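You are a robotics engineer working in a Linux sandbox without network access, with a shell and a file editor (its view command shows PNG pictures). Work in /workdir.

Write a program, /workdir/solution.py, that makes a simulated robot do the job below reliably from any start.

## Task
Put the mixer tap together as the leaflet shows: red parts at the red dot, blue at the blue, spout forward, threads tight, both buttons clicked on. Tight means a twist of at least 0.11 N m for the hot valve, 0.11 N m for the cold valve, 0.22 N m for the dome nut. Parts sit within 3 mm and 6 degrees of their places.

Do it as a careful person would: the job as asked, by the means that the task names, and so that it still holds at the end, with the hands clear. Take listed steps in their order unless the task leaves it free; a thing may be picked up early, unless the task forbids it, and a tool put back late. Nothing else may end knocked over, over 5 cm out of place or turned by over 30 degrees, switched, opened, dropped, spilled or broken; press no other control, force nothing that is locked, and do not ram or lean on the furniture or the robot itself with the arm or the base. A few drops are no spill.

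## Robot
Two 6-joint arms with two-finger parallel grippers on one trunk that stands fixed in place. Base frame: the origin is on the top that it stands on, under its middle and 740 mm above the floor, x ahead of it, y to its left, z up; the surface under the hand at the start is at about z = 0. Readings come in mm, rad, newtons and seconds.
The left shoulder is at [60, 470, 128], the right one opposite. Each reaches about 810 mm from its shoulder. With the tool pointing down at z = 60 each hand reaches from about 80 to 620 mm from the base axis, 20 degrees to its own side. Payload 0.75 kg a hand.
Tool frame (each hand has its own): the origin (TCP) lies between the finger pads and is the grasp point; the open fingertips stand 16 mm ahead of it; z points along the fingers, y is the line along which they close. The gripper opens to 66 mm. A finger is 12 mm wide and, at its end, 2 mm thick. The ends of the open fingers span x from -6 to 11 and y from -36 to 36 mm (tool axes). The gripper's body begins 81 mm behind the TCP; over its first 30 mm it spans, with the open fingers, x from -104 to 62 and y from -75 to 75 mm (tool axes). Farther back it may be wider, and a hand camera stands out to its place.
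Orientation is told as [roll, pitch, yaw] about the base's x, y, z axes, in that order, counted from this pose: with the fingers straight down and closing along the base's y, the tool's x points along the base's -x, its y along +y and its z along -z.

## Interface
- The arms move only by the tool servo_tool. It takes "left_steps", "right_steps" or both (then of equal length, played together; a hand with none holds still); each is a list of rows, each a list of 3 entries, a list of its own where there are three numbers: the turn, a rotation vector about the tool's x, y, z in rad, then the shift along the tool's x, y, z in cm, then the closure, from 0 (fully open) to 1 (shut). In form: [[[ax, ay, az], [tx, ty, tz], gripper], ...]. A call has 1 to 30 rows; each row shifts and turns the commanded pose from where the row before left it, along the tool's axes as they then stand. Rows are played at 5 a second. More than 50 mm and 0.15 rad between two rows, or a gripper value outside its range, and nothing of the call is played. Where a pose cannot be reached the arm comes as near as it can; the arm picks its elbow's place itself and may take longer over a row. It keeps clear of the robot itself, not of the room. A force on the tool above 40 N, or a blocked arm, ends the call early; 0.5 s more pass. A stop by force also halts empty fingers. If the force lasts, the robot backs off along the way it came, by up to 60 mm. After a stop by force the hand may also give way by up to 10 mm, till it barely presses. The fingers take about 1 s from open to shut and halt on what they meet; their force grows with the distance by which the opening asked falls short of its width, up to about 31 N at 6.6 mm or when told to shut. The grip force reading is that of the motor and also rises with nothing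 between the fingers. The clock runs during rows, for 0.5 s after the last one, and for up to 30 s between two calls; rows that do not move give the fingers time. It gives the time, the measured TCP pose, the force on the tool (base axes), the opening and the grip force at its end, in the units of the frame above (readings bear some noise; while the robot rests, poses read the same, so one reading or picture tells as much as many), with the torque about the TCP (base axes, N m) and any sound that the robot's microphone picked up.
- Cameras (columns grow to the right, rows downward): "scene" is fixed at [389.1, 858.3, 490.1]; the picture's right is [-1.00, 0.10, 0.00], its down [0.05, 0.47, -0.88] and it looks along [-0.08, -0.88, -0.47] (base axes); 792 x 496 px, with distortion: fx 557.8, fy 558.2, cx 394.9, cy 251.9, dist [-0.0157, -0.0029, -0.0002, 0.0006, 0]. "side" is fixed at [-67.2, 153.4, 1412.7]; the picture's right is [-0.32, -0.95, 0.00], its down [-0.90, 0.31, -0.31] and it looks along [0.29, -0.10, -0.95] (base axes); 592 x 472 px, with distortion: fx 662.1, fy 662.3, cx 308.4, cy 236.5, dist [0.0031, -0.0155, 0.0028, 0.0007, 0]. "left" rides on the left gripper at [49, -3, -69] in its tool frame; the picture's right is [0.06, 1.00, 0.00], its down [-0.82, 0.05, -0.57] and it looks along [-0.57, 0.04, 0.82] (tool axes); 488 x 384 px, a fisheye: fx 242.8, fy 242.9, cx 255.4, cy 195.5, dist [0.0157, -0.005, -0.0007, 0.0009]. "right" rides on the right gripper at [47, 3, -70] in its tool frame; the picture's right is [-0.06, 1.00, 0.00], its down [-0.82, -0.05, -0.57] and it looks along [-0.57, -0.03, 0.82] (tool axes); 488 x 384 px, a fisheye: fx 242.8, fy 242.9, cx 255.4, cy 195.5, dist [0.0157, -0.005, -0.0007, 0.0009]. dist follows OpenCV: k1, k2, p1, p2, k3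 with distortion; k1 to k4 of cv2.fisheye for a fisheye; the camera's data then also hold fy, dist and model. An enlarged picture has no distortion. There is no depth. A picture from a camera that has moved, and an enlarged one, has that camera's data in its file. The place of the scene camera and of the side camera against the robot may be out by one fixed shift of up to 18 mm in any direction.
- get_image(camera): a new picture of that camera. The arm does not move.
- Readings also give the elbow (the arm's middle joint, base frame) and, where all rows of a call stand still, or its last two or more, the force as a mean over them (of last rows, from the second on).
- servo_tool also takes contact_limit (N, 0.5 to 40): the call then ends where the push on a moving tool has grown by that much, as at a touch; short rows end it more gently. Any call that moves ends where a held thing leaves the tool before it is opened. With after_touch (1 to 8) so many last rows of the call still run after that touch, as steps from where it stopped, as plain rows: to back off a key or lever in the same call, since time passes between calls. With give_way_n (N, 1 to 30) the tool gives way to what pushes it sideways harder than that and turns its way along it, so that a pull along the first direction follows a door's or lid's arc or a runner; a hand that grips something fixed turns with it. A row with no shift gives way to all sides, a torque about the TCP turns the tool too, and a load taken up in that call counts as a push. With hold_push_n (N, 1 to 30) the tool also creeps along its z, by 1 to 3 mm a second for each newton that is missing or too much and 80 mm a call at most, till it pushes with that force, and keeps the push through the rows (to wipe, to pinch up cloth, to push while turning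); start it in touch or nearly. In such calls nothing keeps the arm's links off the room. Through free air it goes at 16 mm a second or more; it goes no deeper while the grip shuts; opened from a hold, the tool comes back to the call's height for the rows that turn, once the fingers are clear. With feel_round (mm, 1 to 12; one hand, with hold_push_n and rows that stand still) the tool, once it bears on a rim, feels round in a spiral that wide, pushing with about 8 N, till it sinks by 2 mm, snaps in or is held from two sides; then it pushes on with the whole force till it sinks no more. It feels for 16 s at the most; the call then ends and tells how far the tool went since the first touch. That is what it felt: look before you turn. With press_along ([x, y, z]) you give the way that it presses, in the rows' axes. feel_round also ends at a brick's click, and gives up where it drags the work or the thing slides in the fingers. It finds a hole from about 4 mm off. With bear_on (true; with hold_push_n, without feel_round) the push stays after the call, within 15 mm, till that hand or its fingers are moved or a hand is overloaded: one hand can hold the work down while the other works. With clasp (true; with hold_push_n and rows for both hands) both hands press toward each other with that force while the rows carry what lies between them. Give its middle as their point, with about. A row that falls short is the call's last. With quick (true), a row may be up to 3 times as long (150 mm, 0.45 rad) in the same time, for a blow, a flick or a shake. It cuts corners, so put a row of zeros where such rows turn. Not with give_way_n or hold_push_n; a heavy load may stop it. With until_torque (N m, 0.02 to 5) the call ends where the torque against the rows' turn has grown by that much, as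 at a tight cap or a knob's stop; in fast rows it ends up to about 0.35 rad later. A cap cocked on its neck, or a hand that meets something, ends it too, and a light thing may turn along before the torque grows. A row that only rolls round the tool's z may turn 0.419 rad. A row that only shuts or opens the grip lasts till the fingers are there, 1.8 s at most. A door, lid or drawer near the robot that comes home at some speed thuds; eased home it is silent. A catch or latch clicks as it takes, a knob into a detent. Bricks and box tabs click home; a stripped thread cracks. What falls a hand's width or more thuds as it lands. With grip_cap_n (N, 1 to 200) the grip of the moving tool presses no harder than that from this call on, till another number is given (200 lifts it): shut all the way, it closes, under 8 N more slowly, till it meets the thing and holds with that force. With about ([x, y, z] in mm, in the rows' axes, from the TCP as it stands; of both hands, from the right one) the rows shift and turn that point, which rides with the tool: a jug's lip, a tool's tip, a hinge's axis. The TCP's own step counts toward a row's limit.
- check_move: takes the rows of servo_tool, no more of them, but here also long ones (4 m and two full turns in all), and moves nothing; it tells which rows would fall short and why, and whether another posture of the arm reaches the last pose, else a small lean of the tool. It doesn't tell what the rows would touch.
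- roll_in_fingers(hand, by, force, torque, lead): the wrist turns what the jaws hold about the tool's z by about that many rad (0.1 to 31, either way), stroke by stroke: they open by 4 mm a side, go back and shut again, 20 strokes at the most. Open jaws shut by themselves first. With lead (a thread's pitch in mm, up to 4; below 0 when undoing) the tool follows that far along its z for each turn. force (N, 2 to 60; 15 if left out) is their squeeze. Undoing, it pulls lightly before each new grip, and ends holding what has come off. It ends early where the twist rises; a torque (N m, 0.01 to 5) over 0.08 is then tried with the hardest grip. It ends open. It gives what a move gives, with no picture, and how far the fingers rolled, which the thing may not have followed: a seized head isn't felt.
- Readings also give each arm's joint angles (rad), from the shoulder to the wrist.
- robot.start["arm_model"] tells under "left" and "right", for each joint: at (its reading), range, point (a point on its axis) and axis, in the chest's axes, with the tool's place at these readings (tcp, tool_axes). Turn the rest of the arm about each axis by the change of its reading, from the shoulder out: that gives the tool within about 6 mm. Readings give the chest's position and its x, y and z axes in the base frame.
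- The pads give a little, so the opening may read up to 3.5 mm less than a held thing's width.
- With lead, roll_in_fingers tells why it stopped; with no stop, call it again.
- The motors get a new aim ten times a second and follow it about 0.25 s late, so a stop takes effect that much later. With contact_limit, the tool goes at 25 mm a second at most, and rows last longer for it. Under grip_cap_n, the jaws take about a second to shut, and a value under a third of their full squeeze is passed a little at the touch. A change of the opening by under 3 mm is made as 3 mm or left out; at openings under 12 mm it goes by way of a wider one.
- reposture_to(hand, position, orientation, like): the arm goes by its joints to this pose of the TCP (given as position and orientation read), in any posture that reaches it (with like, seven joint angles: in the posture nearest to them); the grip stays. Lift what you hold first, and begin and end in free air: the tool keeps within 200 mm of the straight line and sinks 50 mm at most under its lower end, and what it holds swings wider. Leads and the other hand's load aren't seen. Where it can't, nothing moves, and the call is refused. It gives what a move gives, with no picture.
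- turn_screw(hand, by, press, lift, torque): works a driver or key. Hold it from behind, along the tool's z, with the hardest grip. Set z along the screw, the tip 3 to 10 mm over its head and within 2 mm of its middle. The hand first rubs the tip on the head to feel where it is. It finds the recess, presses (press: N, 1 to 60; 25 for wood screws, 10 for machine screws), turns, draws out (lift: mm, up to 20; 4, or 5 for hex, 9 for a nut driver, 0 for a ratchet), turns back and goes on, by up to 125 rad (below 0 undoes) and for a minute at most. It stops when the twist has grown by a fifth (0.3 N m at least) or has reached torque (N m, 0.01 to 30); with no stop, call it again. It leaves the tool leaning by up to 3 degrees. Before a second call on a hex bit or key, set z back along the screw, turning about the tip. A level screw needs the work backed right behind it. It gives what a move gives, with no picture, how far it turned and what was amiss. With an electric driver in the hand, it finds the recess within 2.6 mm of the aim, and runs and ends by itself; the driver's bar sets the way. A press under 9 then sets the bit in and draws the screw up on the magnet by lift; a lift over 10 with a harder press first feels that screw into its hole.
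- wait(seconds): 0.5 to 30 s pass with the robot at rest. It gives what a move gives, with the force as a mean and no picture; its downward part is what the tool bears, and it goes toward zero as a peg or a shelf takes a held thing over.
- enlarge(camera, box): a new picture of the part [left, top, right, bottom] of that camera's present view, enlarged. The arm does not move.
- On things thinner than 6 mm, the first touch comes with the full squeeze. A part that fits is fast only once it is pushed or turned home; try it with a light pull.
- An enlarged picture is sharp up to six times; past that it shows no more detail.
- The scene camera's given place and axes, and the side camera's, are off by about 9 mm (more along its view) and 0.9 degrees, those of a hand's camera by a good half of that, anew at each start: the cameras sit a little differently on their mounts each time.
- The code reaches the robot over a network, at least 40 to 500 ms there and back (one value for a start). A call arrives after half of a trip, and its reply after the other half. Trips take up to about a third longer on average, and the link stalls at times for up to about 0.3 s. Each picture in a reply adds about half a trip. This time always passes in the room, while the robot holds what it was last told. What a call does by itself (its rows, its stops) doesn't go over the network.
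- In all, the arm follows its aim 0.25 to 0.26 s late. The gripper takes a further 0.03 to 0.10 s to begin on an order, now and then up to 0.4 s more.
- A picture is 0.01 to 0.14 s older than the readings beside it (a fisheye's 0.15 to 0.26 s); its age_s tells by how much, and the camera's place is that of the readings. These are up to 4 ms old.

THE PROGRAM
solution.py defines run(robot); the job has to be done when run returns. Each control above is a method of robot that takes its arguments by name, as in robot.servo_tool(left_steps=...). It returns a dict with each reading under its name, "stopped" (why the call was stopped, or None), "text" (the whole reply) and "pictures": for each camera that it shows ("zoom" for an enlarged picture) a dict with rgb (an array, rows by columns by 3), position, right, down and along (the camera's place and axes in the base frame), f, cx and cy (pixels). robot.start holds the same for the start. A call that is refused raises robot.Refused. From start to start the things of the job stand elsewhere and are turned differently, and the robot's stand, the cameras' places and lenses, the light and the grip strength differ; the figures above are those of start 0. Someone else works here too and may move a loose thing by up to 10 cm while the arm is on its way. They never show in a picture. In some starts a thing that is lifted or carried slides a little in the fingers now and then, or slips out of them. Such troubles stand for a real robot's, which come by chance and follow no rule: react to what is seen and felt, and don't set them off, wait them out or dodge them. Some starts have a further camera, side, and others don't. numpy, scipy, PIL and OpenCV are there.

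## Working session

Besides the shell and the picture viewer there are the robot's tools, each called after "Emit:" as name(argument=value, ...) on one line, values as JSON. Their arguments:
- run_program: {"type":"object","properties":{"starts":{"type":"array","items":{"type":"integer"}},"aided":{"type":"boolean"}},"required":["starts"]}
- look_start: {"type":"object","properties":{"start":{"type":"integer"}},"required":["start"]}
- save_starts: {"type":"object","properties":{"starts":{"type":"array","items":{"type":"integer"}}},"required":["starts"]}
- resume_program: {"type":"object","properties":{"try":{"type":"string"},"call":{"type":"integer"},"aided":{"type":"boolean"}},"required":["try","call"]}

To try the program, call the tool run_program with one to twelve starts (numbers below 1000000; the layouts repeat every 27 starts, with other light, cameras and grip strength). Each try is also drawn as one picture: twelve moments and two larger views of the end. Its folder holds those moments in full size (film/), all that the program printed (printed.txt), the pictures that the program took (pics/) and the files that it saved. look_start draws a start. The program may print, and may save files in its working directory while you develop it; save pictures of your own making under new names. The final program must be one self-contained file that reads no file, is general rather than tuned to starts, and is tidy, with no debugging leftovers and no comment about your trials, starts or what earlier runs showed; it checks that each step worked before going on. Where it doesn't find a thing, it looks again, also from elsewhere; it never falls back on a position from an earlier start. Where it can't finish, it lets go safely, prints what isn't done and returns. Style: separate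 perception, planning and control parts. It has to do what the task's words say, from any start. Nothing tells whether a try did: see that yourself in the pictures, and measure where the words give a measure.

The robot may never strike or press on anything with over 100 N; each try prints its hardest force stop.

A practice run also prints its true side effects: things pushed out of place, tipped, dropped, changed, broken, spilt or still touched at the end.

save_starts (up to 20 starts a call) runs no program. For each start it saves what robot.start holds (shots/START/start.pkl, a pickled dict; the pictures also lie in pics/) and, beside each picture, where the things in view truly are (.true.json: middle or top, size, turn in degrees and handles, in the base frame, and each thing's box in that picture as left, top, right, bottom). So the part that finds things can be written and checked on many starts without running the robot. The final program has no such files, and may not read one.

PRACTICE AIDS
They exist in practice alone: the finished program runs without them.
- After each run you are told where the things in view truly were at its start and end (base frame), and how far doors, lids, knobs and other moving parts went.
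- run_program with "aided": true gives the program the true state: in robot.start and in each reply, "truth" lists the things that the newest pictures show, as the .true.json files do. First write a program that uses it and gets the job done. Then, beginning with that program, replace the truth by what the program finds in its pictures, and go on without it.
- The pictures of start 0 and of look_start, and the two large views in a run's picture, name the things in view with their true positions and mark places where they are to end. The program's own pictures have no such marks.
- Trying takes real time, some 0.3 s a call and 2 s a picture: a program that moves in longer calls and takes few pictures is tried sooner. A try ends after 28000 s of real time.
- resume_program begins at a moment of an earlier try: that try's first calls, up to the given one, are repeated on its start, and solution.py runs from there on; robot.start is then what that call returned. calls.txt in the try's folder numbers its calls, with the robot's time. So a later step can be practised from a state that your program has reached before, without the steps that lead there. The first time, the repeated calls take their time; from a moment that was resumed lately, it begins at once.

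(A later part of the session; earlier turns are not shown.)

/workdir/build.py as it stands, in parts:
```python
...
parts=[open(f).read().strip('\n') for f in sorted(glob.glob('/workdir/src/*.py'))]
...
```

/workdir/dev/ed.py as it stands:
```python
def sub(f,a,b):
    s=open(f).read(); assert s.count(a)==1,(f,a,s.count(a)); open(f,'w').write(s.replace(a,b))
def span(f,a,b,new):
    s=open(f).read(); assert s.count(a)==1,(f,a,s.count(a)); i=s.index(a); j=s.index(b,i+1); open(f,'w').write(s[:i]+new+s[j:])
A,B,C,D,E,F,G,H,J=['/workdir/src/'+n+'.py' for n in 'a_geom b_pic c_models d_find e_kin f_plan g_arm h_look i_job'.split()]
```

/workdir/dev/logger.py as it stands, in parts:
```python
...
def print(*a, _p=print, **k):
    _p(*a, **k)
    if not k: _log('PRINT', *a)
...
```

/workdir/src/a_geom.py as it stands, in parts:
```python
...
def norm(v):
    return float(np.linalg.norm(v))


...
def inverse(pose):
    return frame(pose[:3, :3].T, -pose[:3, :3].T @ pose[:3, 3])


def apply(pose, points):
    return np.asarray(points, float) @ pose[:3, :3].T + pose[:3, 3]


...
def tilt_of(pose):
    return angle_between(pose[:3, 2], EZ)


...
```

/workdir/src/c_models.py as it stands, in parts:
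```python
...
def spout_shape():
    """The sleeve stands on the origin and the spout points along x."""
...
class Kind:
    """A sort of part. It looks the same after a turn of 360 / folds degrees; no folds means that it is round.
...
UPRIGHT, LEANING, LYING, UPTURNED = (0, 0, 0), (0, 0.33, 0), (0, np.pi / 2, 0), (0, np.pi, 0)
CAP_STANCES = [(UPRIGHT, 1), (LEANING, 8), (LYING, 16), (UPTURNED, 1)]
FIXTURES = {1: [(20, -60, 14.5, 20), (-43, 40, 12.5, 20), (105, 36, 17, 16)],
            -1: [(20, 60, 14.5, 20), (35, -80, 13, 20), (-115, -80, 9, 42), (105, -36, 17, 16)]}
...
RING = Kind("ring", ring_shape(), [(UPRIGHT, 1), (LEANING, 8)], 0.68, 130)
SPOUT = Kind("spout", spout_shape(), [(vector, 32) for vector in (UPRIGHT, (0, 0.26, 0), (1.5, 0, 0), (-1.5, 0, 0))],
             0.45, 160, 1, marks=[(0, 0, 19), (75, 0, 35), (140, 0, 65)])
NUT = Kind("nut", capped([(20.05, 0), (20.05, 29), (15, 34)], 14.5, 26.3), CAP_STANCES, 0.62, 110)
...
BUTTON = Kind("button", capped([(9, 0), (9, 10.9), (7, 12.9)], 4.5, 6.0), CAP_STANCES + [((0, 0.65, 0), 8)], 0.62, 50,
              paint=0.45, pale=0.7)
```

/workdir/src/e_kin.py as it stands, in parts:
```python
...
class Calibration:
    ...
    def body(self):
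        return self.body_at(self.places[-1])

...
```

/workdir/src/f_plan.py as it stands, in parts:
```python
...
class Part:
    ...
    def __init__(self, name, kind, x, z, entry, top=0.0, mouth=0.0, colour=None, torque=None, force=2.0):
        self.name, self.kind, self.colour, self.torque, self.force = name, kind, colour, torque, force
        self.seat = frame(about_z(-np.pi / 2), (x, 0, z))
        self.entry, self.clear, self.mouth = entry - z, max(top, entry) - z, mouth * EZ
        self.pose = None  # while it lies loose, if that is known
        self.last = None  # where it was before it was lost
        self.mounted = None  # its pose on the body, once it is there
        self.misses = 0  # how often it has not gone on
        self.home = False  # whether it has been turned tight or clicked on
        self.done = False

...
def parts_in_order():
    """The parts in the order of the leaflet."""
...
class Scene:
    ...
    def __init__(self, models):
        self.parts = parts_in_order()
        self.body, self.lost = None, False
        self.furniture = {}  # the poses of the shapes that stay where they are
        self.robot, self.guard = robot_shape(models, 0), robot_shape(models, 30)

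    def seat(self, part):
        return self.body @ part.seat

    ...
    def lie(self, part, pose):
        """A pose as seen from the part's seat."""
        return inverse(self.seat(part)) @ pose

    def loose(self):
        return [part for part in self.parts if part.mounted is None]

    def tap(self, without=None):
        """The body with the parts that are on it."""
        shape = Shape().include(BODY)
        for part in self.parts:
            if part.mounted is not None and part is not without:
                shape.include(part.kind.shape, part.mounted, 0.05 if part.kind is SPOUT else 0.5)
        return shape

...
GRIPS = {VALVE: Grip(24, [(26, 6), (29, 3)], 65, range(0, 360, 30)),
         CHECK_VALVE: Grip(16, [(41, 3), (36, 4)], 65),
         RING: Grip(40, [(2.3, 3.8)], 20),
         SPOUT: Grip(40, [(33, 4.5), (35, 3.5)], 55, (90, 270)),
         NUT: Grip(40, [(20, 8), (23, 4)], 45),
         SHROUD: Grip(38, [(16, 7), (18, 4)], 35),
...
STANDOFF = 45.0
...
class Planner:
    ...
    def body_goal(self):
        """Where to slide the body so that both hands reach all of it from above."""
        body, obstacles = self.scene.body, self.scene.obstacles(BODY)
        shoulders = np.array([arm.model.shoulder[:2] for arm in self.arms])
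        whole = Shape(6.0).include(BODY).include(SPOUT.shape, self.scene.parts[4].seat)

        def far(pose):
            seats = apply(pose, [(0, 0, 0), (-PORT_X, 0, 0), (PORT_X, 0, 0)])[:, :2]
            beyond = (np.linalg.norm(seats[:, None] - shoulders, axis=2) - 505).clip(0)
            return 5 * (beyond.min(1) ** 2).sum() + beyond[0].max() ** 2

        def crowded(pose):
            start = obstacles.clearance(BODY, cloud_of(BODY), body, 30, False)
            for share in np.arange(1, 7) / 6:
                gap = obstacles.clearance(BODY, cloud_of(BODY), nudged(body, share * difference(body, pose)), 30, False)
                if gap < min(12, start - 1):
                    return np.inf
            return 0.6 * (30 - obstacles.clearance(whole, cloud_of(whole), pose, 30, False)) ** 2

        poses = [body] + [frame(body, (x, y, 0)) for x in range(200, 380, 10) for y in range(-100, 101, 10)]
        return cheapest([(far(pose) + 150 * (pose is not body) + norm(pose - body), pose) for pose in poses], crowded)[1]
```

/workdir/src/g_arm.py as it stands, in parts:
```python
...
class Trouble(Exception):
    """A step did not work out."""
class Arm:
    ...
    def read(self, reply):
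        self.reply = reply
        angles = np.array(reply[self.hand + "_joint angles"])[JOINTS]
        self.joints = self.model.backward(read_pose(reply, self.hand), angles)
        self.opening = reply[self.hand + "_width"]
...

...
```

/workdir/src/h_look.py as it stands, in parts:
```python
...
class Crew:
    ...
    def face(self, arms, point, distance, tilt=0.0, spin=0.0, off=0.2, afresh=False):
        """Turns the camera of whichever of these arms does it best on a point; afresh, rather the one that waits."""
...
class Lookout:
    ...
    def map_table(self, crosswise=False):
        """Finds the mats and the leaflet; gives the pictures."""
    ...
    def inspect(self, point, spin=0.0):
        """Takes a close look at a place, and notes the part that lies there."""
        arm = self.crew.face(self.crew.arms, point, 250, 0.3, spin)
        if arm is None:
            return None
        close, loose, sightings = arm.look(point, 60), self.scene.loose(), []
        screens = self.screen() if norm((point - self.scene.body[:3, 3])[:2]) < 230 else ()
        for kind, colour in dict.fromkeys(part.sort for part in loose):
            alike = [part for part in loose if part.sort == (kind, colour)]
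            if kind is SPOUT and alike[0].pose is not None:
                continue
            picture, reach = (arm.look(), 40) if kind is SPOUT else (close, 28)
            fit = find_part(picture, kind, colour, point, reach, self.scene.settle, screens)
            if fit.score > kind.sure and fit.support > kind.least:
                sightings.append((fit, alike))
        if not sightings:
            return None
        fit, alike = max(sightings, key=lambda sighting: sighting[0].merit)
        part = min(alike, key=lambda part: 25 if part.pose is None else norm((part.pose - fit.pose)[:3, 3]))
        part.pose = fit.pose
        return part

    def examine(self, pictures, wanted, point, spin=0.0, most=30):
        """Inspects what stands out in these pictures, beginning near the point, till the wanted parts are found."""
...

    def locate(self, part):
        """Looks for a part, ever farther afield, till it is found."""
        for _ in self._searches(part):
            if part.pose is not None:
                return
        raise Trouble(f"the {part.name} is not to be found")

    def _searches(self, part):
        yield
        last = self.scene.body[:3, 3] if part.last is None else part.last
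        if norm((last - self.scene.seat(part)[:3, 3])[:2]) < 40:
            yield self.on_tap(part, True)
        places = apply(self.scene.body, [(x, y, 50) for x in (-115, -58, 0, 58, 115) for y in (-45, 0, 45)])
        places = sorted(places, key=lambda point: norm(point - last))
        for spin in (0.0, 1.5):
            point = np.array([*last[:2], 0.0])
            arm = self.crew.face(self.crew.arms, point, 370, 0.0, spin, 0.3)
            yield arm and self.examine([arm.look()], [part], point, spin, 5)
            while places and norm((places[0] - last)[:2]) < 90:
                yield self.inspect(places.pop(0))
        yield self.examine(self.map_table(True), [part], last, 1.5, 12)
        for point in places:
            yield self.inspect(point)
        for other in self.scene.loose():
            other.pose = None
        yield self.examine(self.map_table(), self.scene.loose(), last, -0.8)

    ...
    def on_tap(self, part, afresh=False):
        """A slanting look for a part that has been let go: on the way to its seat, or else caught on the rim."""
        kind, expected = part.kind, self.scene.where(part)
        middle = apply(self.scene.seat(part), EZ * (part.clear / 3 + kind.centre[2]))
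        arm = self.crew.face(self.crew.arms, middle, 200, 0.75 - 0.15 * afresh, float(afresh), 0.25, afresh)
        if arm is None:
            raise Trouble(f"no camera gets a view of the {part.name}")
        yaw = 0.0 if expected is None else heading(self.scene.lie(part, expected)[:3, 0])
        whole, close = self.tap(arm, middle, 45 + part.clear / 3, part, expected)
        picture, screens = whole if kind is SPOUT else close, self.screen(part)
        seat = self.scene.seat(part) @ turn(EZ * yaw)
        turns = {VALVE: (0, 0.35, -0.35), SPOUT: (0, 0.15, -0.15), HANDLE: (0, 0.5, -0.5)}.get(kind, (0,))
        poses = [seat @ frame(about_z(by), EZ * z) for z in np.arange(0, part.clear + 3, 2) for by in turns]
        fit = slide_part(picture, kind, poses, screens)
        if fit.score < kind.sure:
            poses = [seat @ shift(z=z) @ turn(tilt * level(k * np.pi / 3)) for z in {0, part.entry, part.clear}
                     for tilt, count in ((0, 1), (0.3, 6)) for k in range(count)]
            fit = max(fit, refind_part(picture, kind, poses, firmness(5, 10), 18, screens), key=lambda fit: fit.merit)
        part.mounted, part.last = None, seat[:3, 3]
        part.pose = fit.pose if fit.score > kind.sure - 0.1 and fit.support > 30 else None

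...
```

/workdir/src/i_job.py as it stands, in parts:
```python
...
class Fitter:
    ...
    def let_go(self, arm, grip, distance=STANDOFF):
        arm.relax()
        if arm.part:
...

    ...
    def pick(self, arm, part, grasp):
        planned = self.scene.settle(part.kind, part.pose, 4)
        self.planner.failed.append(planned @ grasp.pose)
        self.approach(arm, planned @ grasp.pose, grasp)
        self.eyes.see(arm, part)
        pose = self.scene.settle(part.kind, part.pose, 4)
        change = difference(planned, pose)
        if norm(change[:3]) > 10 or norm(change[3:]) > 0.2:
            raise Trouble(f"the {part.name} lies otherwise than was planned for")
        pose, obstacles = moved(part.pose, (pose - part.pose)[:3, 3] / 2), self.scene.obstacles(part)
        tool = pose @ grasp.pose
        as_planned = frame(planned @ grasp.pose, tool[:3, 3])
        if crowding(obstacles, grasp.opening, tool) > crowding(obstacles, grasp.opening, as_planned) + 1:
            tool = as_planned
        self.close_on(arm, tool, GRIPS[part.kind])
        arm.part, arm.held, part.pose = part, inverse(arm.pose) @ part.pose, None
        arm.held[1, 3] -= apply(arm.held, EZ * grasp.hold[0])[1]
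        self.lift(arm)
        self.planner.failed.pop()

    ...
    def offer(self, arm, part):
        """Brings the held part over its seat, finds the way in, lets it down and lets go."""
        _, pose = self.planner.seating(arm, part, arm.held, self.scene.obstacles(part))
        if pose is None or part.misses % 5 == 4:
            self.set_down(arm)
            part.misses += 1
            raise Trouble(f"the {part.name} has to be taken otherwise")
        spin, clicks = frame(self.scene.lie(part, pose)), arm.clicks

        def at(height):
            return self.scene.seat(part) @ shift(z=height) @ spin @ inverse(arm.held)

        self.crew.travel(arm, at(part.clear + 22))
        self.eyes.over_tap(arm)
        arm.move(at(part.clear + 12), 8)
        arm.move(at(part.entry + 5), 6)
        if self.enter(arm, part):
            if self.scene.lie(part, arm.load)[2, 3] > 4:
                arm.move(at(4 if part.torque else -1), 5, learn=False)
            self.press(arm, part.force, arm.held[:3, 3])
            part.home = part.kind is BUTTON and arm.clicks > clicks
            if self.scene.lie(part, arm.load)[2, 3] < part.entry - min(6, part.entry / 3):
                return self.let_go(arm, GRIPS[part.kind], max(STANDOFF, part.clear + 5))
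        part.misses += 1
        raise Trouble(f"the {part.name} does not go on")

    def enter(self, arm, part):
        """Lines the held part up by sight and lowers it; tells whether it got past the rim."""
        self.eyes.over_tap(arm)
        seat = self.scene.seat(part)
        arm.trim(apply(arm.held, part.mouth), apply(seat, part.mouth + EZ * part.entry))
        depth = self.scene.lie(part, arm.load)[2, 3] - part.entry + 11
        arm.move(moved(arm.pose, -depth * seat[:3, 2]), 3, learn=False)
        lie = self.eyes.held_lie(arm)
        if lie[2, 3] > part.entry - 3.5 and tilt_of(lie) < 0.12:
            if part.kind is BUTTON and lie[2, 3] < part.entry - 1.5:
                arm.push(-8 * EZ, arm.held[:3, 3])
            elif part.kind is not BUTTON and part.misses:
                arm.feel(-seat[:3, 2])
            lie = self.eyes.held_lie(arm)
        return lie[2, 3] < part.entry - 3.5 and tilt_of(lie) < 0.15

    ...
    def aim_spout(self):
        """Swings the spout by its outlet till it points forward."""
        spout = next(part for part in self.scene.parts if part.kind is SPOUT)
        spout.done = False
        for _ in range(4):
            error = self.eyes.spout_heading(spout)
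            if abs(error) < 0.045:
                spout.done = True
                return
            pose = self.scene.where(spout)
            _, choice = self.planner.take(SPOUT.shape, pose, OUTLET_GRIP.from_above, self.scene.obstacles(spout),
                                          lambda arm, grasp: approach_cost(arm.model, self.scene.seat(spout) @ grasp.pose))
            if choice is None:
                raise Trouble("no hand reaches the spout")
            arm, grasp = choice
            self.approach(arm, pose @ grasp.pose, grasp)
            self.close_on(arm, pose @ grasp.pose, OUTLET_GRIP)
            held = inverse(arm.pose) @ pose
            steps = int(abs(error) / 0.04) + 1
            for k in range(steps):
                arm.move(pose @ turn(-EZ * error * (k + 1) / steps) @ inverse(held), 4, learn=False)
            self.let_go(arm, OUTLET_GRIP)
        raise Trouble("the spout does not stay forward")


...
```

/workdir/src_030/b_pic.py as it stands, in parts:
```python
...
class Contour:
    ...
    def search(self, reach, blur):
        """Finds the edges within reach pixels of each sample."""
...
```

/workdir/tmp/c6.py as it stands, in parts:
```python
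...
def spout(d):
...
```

```bash
cd /workdir && python - <<'E'
import glob,re,collections
S=collections.defaultdict(list)
for f in sorted(glob.glob('runs/02[89]*/log.txt')+glob.glob('runs/03*/log.txt')):
    L=open(f).read().split('\n')
    for i,l in enumerate(L):
        if '  on tap ' in l:
            m=re.search(r'(slide|fit) ([a-z ]+) (\d\.\d+) (\d+)',L[i-1])
            m0=re.search(r'(slide) ([a-z ]+) (\d\.\d+) (\d+)',L[i-2]) if m and m[1]=='fit' else None
            if not m: continue
            if m0: print(f.split('/')[1],l[:100],'| slide',m0[3],m0[4],'refind',m[3],m[4])
            else: S[m[2]].append((int(m[4]),float(m[3])))
for k,v in S.items(): print(k,len(v),sorted(v)[:6],'scores',sorted(x[1] for x in v)[:6])
E
```

```text
028_start30 [392 638s]   on tap spout False | slide 0.17 56 refind 0.27 100
028_start52 [422 758s]   on tap spout [-1.9  1.6  2. ] tilt 4.2 yaw 2 | slide 0.40 165 refind 0.67 282
028_start52 [449 801s]   on tap upper glide ring [0.3 0.1 2.4] tilt 2.8 yaw 149 | slide 0.65 125 refind 0.69 136
028_start52 [583 1018s]   on tap hot shroud [-0.1 -0.1 -0.3] tilt 0.4 yaw 155 | slide 0.62 180 refind 0.67 158
028_start59 [579 1012s]   on tap cold shroud [ 0.1 -0.1 -0.8] tilt 0.1 yaw 105 | slide 0.61 178 refind 0.62 181
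029_start55 [460 859s]   on tap upper glide ring [ 1.3 -0.3  2.2] tilt 3.0 yaw 37 | slide 0.56 119 refind 0.85 190
029_start61 [404 740s]   on tap spout [-1.1 -0.3 -0.6] tilt 3.0 yaw -0 | slide 0.45 183 refind 0.68 263
029_start66 [418 743s]   on tap upper glide ring [-0.7  0.9  2.4] tilt 2.9 yaw -121 | slide 0.61 127 refind 0.84 182
029_start66 [483 872s]   on tap dome nut [1.1 3.2 6. ] tilt 0.9 yaw -142 | slide 0.45 137 refind 0.81 249
030_start67 [398 733s]   on tap spout [-0.6  1.7 -0. ] tilt 2.5 yaw -1 | slide 0.44 173 refind 0.67 240
030_start68 [304 394s]   on tap hot valve False | slide 0.16 34 refind 0.22 52
030_start68 [309 407s]   on tap hot valve False | slide 0.17 32 refind 0.20 56
030_start93 [393 698s]   on tap spout [-1.2 -0.6  1. ] tilt 3.2 yaw 1 | slide 0.42 169 refind 0.54 214
030_start93 [418 737s]   on tap upper glide ring [ 0.7 -0.3  2.3] tilt 2.7 yaw -164 | slide 0.62 119 refind 0.77 154
030_start93 [587 993s]   on tap cold shroud [1.  1.  0.3] tilt 0.8 yaw -159 | slide 0.56 158 refind 0.57 158
032_start76 [389 748s]   on tap upper glide ring [0.2 1.6 3. ] tilt 2.7 yaw -104 | slide 0.65 128 refind 0.87 171
034_start80 [362 629s]   on tap spout [ -5.8 -12.5  -6.7] tilt 24.3 yaw -2 | slide 0.25 73 refind 0.36 98
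034_start80 [371 650s]   on tap spout [-5.8  8.4 -6.4] tilt 15.6 yaw 3 | slide 0.26 84 refind 0.36 110
034_start80 [380 672s]   on tap spout [12.4 -1.7 -5.4] tilt 6.9 yaw -2 | slide 0.24 72 refind 0.38 91
034_start80 [390 700s]   on tap spout [12.4 -2.8 -6.7] tilt 6.2 yaw -2 | slide 0.25 69 refind 0.36 88
034_start80 [400 728s]   on tap spout [ -3.3 -11.5 -12.1] tilt 18.8 yaw 3 | slide 0.26 68 refind 0.38 97
034_start80 [409 748s]   on tap spout [ -2.  -13.6  -9.1] tilt 22.2 yaw 2 | slide 0.24 80 refind 0.36 109
034_start80 [418 766s]   on tap spout [13.   2.9 -5.3] tilt 13.8 yaw -2 | slide 0.26 75 refind 0.39 94
034_start80 [427 786s]   on tap spout [-4.3  7.  -9. ] tilt 14.7 yaw 4 | slide 0.25 76 refind 0.35 106
034_start80 [436 808s]   on tap spout [ 9.8  3.5 -5.2] tilt 14.3 yaw -0 | slide 0.27 66 refind 0.40 96
034_start80 [446 837s]   on tap spout [ -5.6 -11.7  -6.7] tilt 23.4 yaw -3 | slide 0.29 69 refind 0.38 101
034_start80 [455 860s]   on tap spout [ -4.2   1.6 -22.5] tilt 4.0 yaw 1 | slide 0.25 81 refind 0.36 112
034_start80 [464 882s]   on tap spout [  6.3 -14.9  -8.9] tilt 12.6 yaw 4 | slide 0.27 65 refind 0.37 93
034_start80 [474 910s]   on tap spout [ -4.6 -11.4  -9.5] tilt 21.0 yaw -1 | slide 0.25 71 refind 0.38 99
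034_start80 [486 942s]   on tap spout [11.  -2.4 -7.9] tilt 5.6 yaw 11 | slide 0.29 74 refind 0.40 98
034_start90 [397 641s]   on tap upper glide ring [0.7 0.1 1.7] tilt 2.7 yaw -149 | slide 0.63 121 refind 0.82 167
valve 100 [(140, 0.75), (143, 0.76), (145, 0.75), (145, 0.76), (146, 0.77), (149, 0.81)] scores [0.75, 0.75, 0.75, 0.75, 0.75, 0.76]
check valve 25 [(76, 0.78), (79, 0.77), (80, 0.8), (80, 0.8), (81, 0.81), (82, 0.81)] scores [0.77, 0.78, 0.8, 0.8, 0.81, 0.81]
ring 45 [(107, 0.72), (114, 0.75), (125, 0.81), (125, 0.83), (126, 0.84), (127, 0.84)] scores [0.69, 0.7, 0.7, 0.7, 0.71, 0.71]
spout 20 [(126, 0.58), (127, 0.58), (140, 0.49), (146, 0.46), (146, 0.58), (146, 0.61)] scores [0.46, 0.47, 0.48, 0.49, 0.49, 0.49]
nut 51 [(181, 0.62), (191, 0.67), (196, 0.67), (201, 0.65), (202, 0.7), (204, 0.67)] scores [0.62, 0.65, 0.67, 0.67, 0.67, 0.69]
shroud 41 [(181, 0.63), (183, 0.67), (185, 0.64), (186, 0.64), (187, 0.65), (188, 0.66)] scores [0.63, 0.64, 0.64, 0.65, 0.66, 0.67]
handle 42 [(133, 0.55), (137, 0.56), (144, 0.59), (146, 0.59), (146, 0.59), (147, 0.62)] scores [0.55, 0.56, 0.59, 0.59, 0.59, 0.59]
button 45 [(81, 0.77), (83, 0.83), (84, 0.84), (89, 0.9), (96, 0.74), (98, 0.78)] scores [0.74, 0.77, 0.77, 0.78, 0.8, 0.8]
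```

```bash
cd /workdir && awk -F'[][ ]' '$2>=655' runs/034_start77/log.txt | cut -c1-170 | grep -v sweep; awk -F'[][ ]' '$2>=78 && $2<=100' runs/034_start77/log.txt | cut -c1-170
```

```text
[657 1240s]    tap 0.67 196 [-0.2  0.  -0.2  0.   0.2 -0.2] at [230.1  -6.1   0.6]
[657 1240s]    fit button 0.89 84 [ 0.2 -0.4  0.3 -0.5 -1.2 -0.3]
[657 1240s]   in hand r w16.4 F[0.4, 0.9, 3.1] lie [-0.5  0.3 12.2] tilt 1.5 yaw 75
[662 1246s]   trim [0.5 0.4] r w16.4 F[-1.5, -3.4, 0.2] lie [0.4 0.5 8.3] tilt 1.5 yaw 75
[664 1248s]    fit button 0.85 94 [ 0.5 -0.6  1.2 -6.7 -3.2  0.2]
[664 1248s]   in hand r w16.8 F[-0.8, 1.7, 16.6] lie [-0.9 -0.7  1.4] tilt 8.8 yaw 74
[664 1248s] PRINT Trying again: the cold button does not go on
[664 1248s] == recover real 1770
[666 1251s] ===== install cold button real 1782
[666 1251s] == offer  cold button real 1782
[669 1255s]    tap 0.67 606 [ 1.9 -0.4  1.2 -0.2 -0.3  0.5] at [232.   -6.5   1.7]
[669 1255s]    fit button 0.80 90 [-0.6 -0.5  0.3  0.2  0.1  0. ]
[669 1255s]   in hand r w16.8 F[0.3, 0.7, -3.7] lie [ 3.1  1.2 27.8] tilt 0.7 yaw 15
[673 1259s]    tap 0.68 544 [ 0.  -0.  -0.3 -0.  -0.   0. ] at [232.1  -6.5   1.4]
[673 1259s]    fit button 0.81 89 [-0.1 -0.3 -0.9  0.3  0.1  0.1]
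[673 1259s]   in hand r w16.8 F[0.4, 1.1, 3.0] lie [ 0.2  0.1 11.9] tilt 0.6 yaw 15
[673 1259s]   trim [0.2 0.1] r w16.8 F[0.4, 1.1, 3.0] lie [ 0.2  0.1 11.9] tilt 0.6 yaw 15
[675 1262s]    fit button 0.85 92 [ 0.1  0.1  0.5  0.2 -0.   0. ]
[675 1262s]   in hand r w16.8 F[1.8, 2.8, 13.6] lie [-0.1 -0.6  0.6] tilt 0.8 yaw 15
[676 1264s]   push 4.0 r w16.8 F[0.4, -2.3, 9.8] lie [-0.1 -0.5  0.6] tilt 0.7 yaw 15
[677 1266s]   push 8.0 r w16.8 F[0.8, 1.7, 14.4] lie [-0.1 -0.3  0.6] tilt 0.7 yaw 15
[678 1267s]   push 12.0 r w16.8 F[-0.2, -1.2, 16.2] lie [-0.1 -0.1  0.4] tilt 0.7 yaw 15
[679 1269s]   push 16.0 r w16.8 F[-0.7, -0.4, 19.7] lie [-0.3  0.2  0.4] tilt 0.6 yaw 15
[680 1270s]   push 20.0 r w16.8 F[1.0, 1.3, 24.0] lie [-0.3  0.2  0.3] tilt 0.6 yaw 15
[681 1272s] HEARD snap
[682 1273s]   grip 30 r w29.6 F[-0.5, 0.3, -0.5]
[686 1279s]    tap 0.59 680 [ 0.2 -0.6  1.8  0.  -0.  -0.2] at [232.3  -7.1   3.3]
[686 1279s]    slide button 0.85 107 [ 0.1 -0.   1.3  0.2  0.1  5.2]
[686 1279s]   on tap cold button [-0.1  0.   1.3] tilt 0.2 yaw 20
[686 1279s] == click cold button real 1859
[689 1285s]    tap 0.61 687 [-0.2  0.8 -1.6  0.  -0.  -0.1] at [232.1  -6.3   1.7]
[690 1289s]   trim [-0.2 -0.4] r w0.0 F[0.0, 0.8, 3.3]
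[692 1292s]   push 4.0 r w0.0 F[1.0, 4.4, 12.3]
[693 1294s]   push 8.0 r w0.0 F[1.9, 3.8, 16.2]
[694 1295s]   push 12.0 r w0.0 F[1.9, 3.8, 19.9]
[695 1296s]   push 16.0 r w0.0 F[1.0, 2.7, 25.1]
[696 1298s]   push 20.0 r w0.0 F[1.8, 3.3, 26.4]
[697 1299s]   push 24.0 r w0.0 F[1.0, 6.1, 34.7]
[698 1301s] STOPPED stopped in row 3 (right hand): the force on the tool passed its limit at 40 N (the readings are from
[698 1301s]   push 28.0 r w0.0 F[0.9, 1.4, 1.8]
[703 1308s]    tap 0.57 652 [ 0.2 -0.7  1.4  0.  -0.   0.1] at [232.3  -7.    3.1]
[703 1308s]    slide button 0.86 108 [ 0.1 -0.   1.2  0.2  0.2  5.8]
[703 1308s]   on tap cold button [-0.1  0.   1.2] tilt 0.3 yaw 26
[703 1308s] == aim_spout real 1932
[706 1316s]    tap 0.66 974 [-0.6  1.6 -0.9 -0.   0.3  0. ] at [231.7  -5.5   2.2]
[706 1316s]    fit spout 0.57 149 [-0.2  0.9  0.   0.8 -0.5 -1.7]
[706 1316s]   spout heading -0.7
[706 1316s] == recover real 1941
[708 1325s] PRINT The tap is put together.
[708 1325s] PRINT calls 708 real 1948 s
[80 187s]   grip 0 r w51.9 F[-0.4, -0.5, 4.1]
[80 187s]   closed off by [ 0.7 -0.6 -2.2 -0.   0.1 -0.1]
[81 189s]   drag [398.3 -48.6  62.2] r w51.9 F[20.6, 6.8, -0.2]
[82 191s]   drag [379.3 -51.8  61.8] r w51.9 F[19.4, 6.8, -0.7]
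[83 193s]   drag [375.  -31.6  61.5] r w52.3 F[-1.9, -18.7, -0.1]
[84 194s]   drag [357.4 -34.6  61.8] r w51.9 F[23.1, 10.8, -0.4]
[85 196s]   drag [334.4 -38.2  61.7] r w51.9 F[18.7, 6.7, 0.4]
[86 198s]   drag [328.7 -18.   61.8] r w52.3 F[-0.9, -20.8, 0.2]
[87 200s]   drag [307.6 -20.5  61.8] r w51.9 F[19.5, 11.1, 0.2]
[88 202s]   drag [285.6 -26.4  61.7] r w51.9 F[18.2, 8.8, -0.3]
[89 204s] STOPPED stopped in row 5 (right hand): the force on the tool passed its limit at 40 N (the readings are from
[89 204s]   drag [277.5 -12.1  61.7] r w51.9 F[2.2, 7.1, 4.1]
[91 206s]   grip 62 r w62.0 F[2.2, 6.1, 3.7]
[93 212s]    sweep r 10 off [ 1.2 -1.2 -1.8 -0.2 -0.  -0.3] mrad [-3. -4. 12. -2. -7.  1.]
[94 212s]   body found [276.5 -14.8] -103
[95 216s]    sweep r 8 off [ 1.  -1.6  3.7  0.1 -0.1 -0.2] mrad [-3. -7. -1. -2.  5.  2.]
[97 216s]    tap 0.77 541 [-0.3  1.1  0.8  0.1  0.1  0.2] at [276.2 -13.7   0.8]
```

```bash
cd /workdir && cp -r src src_034 && python - <<'E'
import sys; sys.path.insert(0,'dev')
from ed import *
sub(C,'''SPOUT = Kind("spout", spout_shape(), [(vector, 32) for vector in (UPRIGHT, (0, 0.26, 0), (1.5, 0, 0), (-1.5, 0, 0))],
             0.45, 160, 1, marks=[(0, 0, 19), (75, 0, 35), (140, 0, 65)])''',
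'''SPOUT = Kind("spout", spout_shape(), SPOUT_STANCES, 0.52, 200, 1, marks=[(0, 0, 19), (75, 0, 35), (140, 0, 65)])''')
sub(C,'''FIXTURES = {1:''','''SPOUT_STANCES = [(UPRIGHT, 32), *(((roll, 0.25, 0), 32) for roll in (0, 0.28, -0.28)), ((1.5, 0, 0), 32), ((-1.5, 0, 0), 32)]
FIXTURES = {1:''')
sub(H,'arm = self.crew.face(self.crew.arms, point, 250, 0.3, spin)','arm = self.crew.face(self.crew.arms, point, 250, 0.3, spin, 0.35)')
sub(H,'''        part.pose = fit.pose
        return part
''','''        part.pose = fit.pose
        self.scene.clear_sleeve()
        return part
''')
sub(F,'''    def tap(self, without=None):''','''    def clear_sleeve(self):
        """Forgets any part that is thought to lie inside the spout's sleeve, which looks much like a nut."""
        for part in self.loose():
            if part is not self.spout and part.pose is not None and self.spout.pose is not None:
                if norm(apply(part.pose, part.kind.centre) - apply(self.spout.pose, SPOUT.marks[0])) < 20:
                    part.pose = None

    def tap(self, without=None):''')
sub(F,'''        self.parts = parts_in_order()
''','''        self.parts = parts_in_order()
        self.spout = next(part for part in self.parts if part.kind is SPOUT)
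''')
sub(F,'self.scene.parts[4].seat','self.scene.spout.seat')
sub(J,'''        spout = next(part for part in self.scene.parts if part.kind is SPOUT)
''','''        spout = self.scene.spout
''')
sub(F,'''        self.last = None  # where it was before it was lost
''','''        self.last = None  # where it was before it was lost
        self.search = None  # the search for it, as far as it has got
''')
span(H,'''    def locate(self, part):''','''        places = apply(''','''    def locate(self, part):
        """Looks for a part ever farther afield; after a false find it goes on where it left off."""
        part.search = part.search or self._searches(part)
        for _ in part.search:
            if part.pose is not None:
                return
        part.search = None
        raise Trouble(f"the {part.name} is not to be found")

    def _searches(self, part):
        if part.last is None:
            yield self.examine(self.map_table(True), [part], self.scene.body[:3, 3], 1.5, 20)
        elif norm((part.last - self.scene.seat(part)[:3, 3])[:2]) < 40:
            yield self.on_tap(part, True)
        last = self.scene.body[:3, 3] if part.last is None else part.last
''')
sub(H,'''        yield self.examine(self.map_table(True), [part], last, 1.5, 12)
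''','''        yield self.examine(self.map_table(True), [part], last, 1.5, 20)
''')
sub(H,'fit.score > kind.sure - 0.1 and fit.support > 30 else None','fit.score > kind.sure - 0.1 and fit.support > 0.55 * kind.least else None')
sub(J,'''        arm.part, arm.held, part.pose = part, inverse(arm.pose) @ part.pose, None
''','''        arm.part, arm.held, part.pose, part.search = part, inverse(arm.pose) @ part.pose, None, None
''')
sub(J,'''            part.home = part.kind is BUTTON and arm.clicks > clicks
            if self.scene.lie(part, arm.load)[2, 3] < part.entry - min(6, part.entry / 3):
                return self.let_go(arm, GRIPS[part.kind], max(STANDOFF, part.clear + 5))
''','''            if self.scene.lie(part, arm.load)[2, 3] < part.entry - min(6, part.entry / 3):
                self.let_go(arm, GRIPS[part.kind], max(STANDOFF, part.clear + 5))
                part.home = part.kind is BUTTON and arm.clicks > clicks
                return
''')
sub(J,'return lie[2, 3] < part.entry - 3.5 and tilt_of(lie) < 0.15','return lie[2, 3] + 30 * max(0.0, tilt_of(lie) - 0.1) < part.entry - 3.5')
E
grep -n "_searches" -A22 src/h_look.py | sed -n 8,45p; cat build.py
```

```text
171:    def _searches(self, part):
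172-        if part.last is None:
173-            yield self.examine(self.map_table(True), [part], self.scene.body[:3, 3], 1.5, 20)
174-        elif norm((part.last - self.scene.seat(part)[:3, 3])[:2]) < 40:
175-            yield self.on_tap(part, True)
176-        last = self.scene.body[:3, 3] if part.last is None else part.last
177-        places = apply(self.scene.body, [(x, y, 50) for x in (-115, -58, 0, 58, 115) for y in (-45, 0, 45)])
178-        places = sorted(places, key=lambda point: norm(point - last))
179-        for spin in (0.0, 1.5):
180-            point = np.array([*last[:2], 0.0])
181-            arm = self.crew.face(self.crew.arms, point, 370, 0.0, spin, 0.3)
182-            yield arm and self.examine([arm.look()], [part], point, spin, 5)
183-            while places and norm((places[0] - last)[:2]) < 90:
184-                yield self.inspect(places.pop(0))
185-        yield self.examine(self.map_table(True), [part], last, 1.5, 20)
186-        for point in places:
187-            yield self.inspect(point)
188-        for other in self.scene.loose():
189-            other.pose = None
190-        yield self.examine(self.map_table(), self.scene.loose(), last, -0.8)
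191-
192-    def see(self, arm, part):
193-        """A close look at a loose part that the hand has come to."""
import glob,sys,ast
parts=[open(f).read().strip('\n') for f in sorted(glob.glob('/workdir/src/*.py'))]
s='\n\n\n'.join(parts)+'\n'
if len(sys.argv)>1:
    d=open('/workdir/dev/logger.py').read()
    if len(sys.argv)>2: d=d.replace('#HOOK',open(sys.argv[2]).read().strip().replace('\n','\n        '))
    s+=d
ast.parse(s); open('/workdir/solution.py','w').write(s); print(s.count('\n'),'lines')
```

```bash
cd /workdir && python build.py dev
```

```text
2535 lines
```

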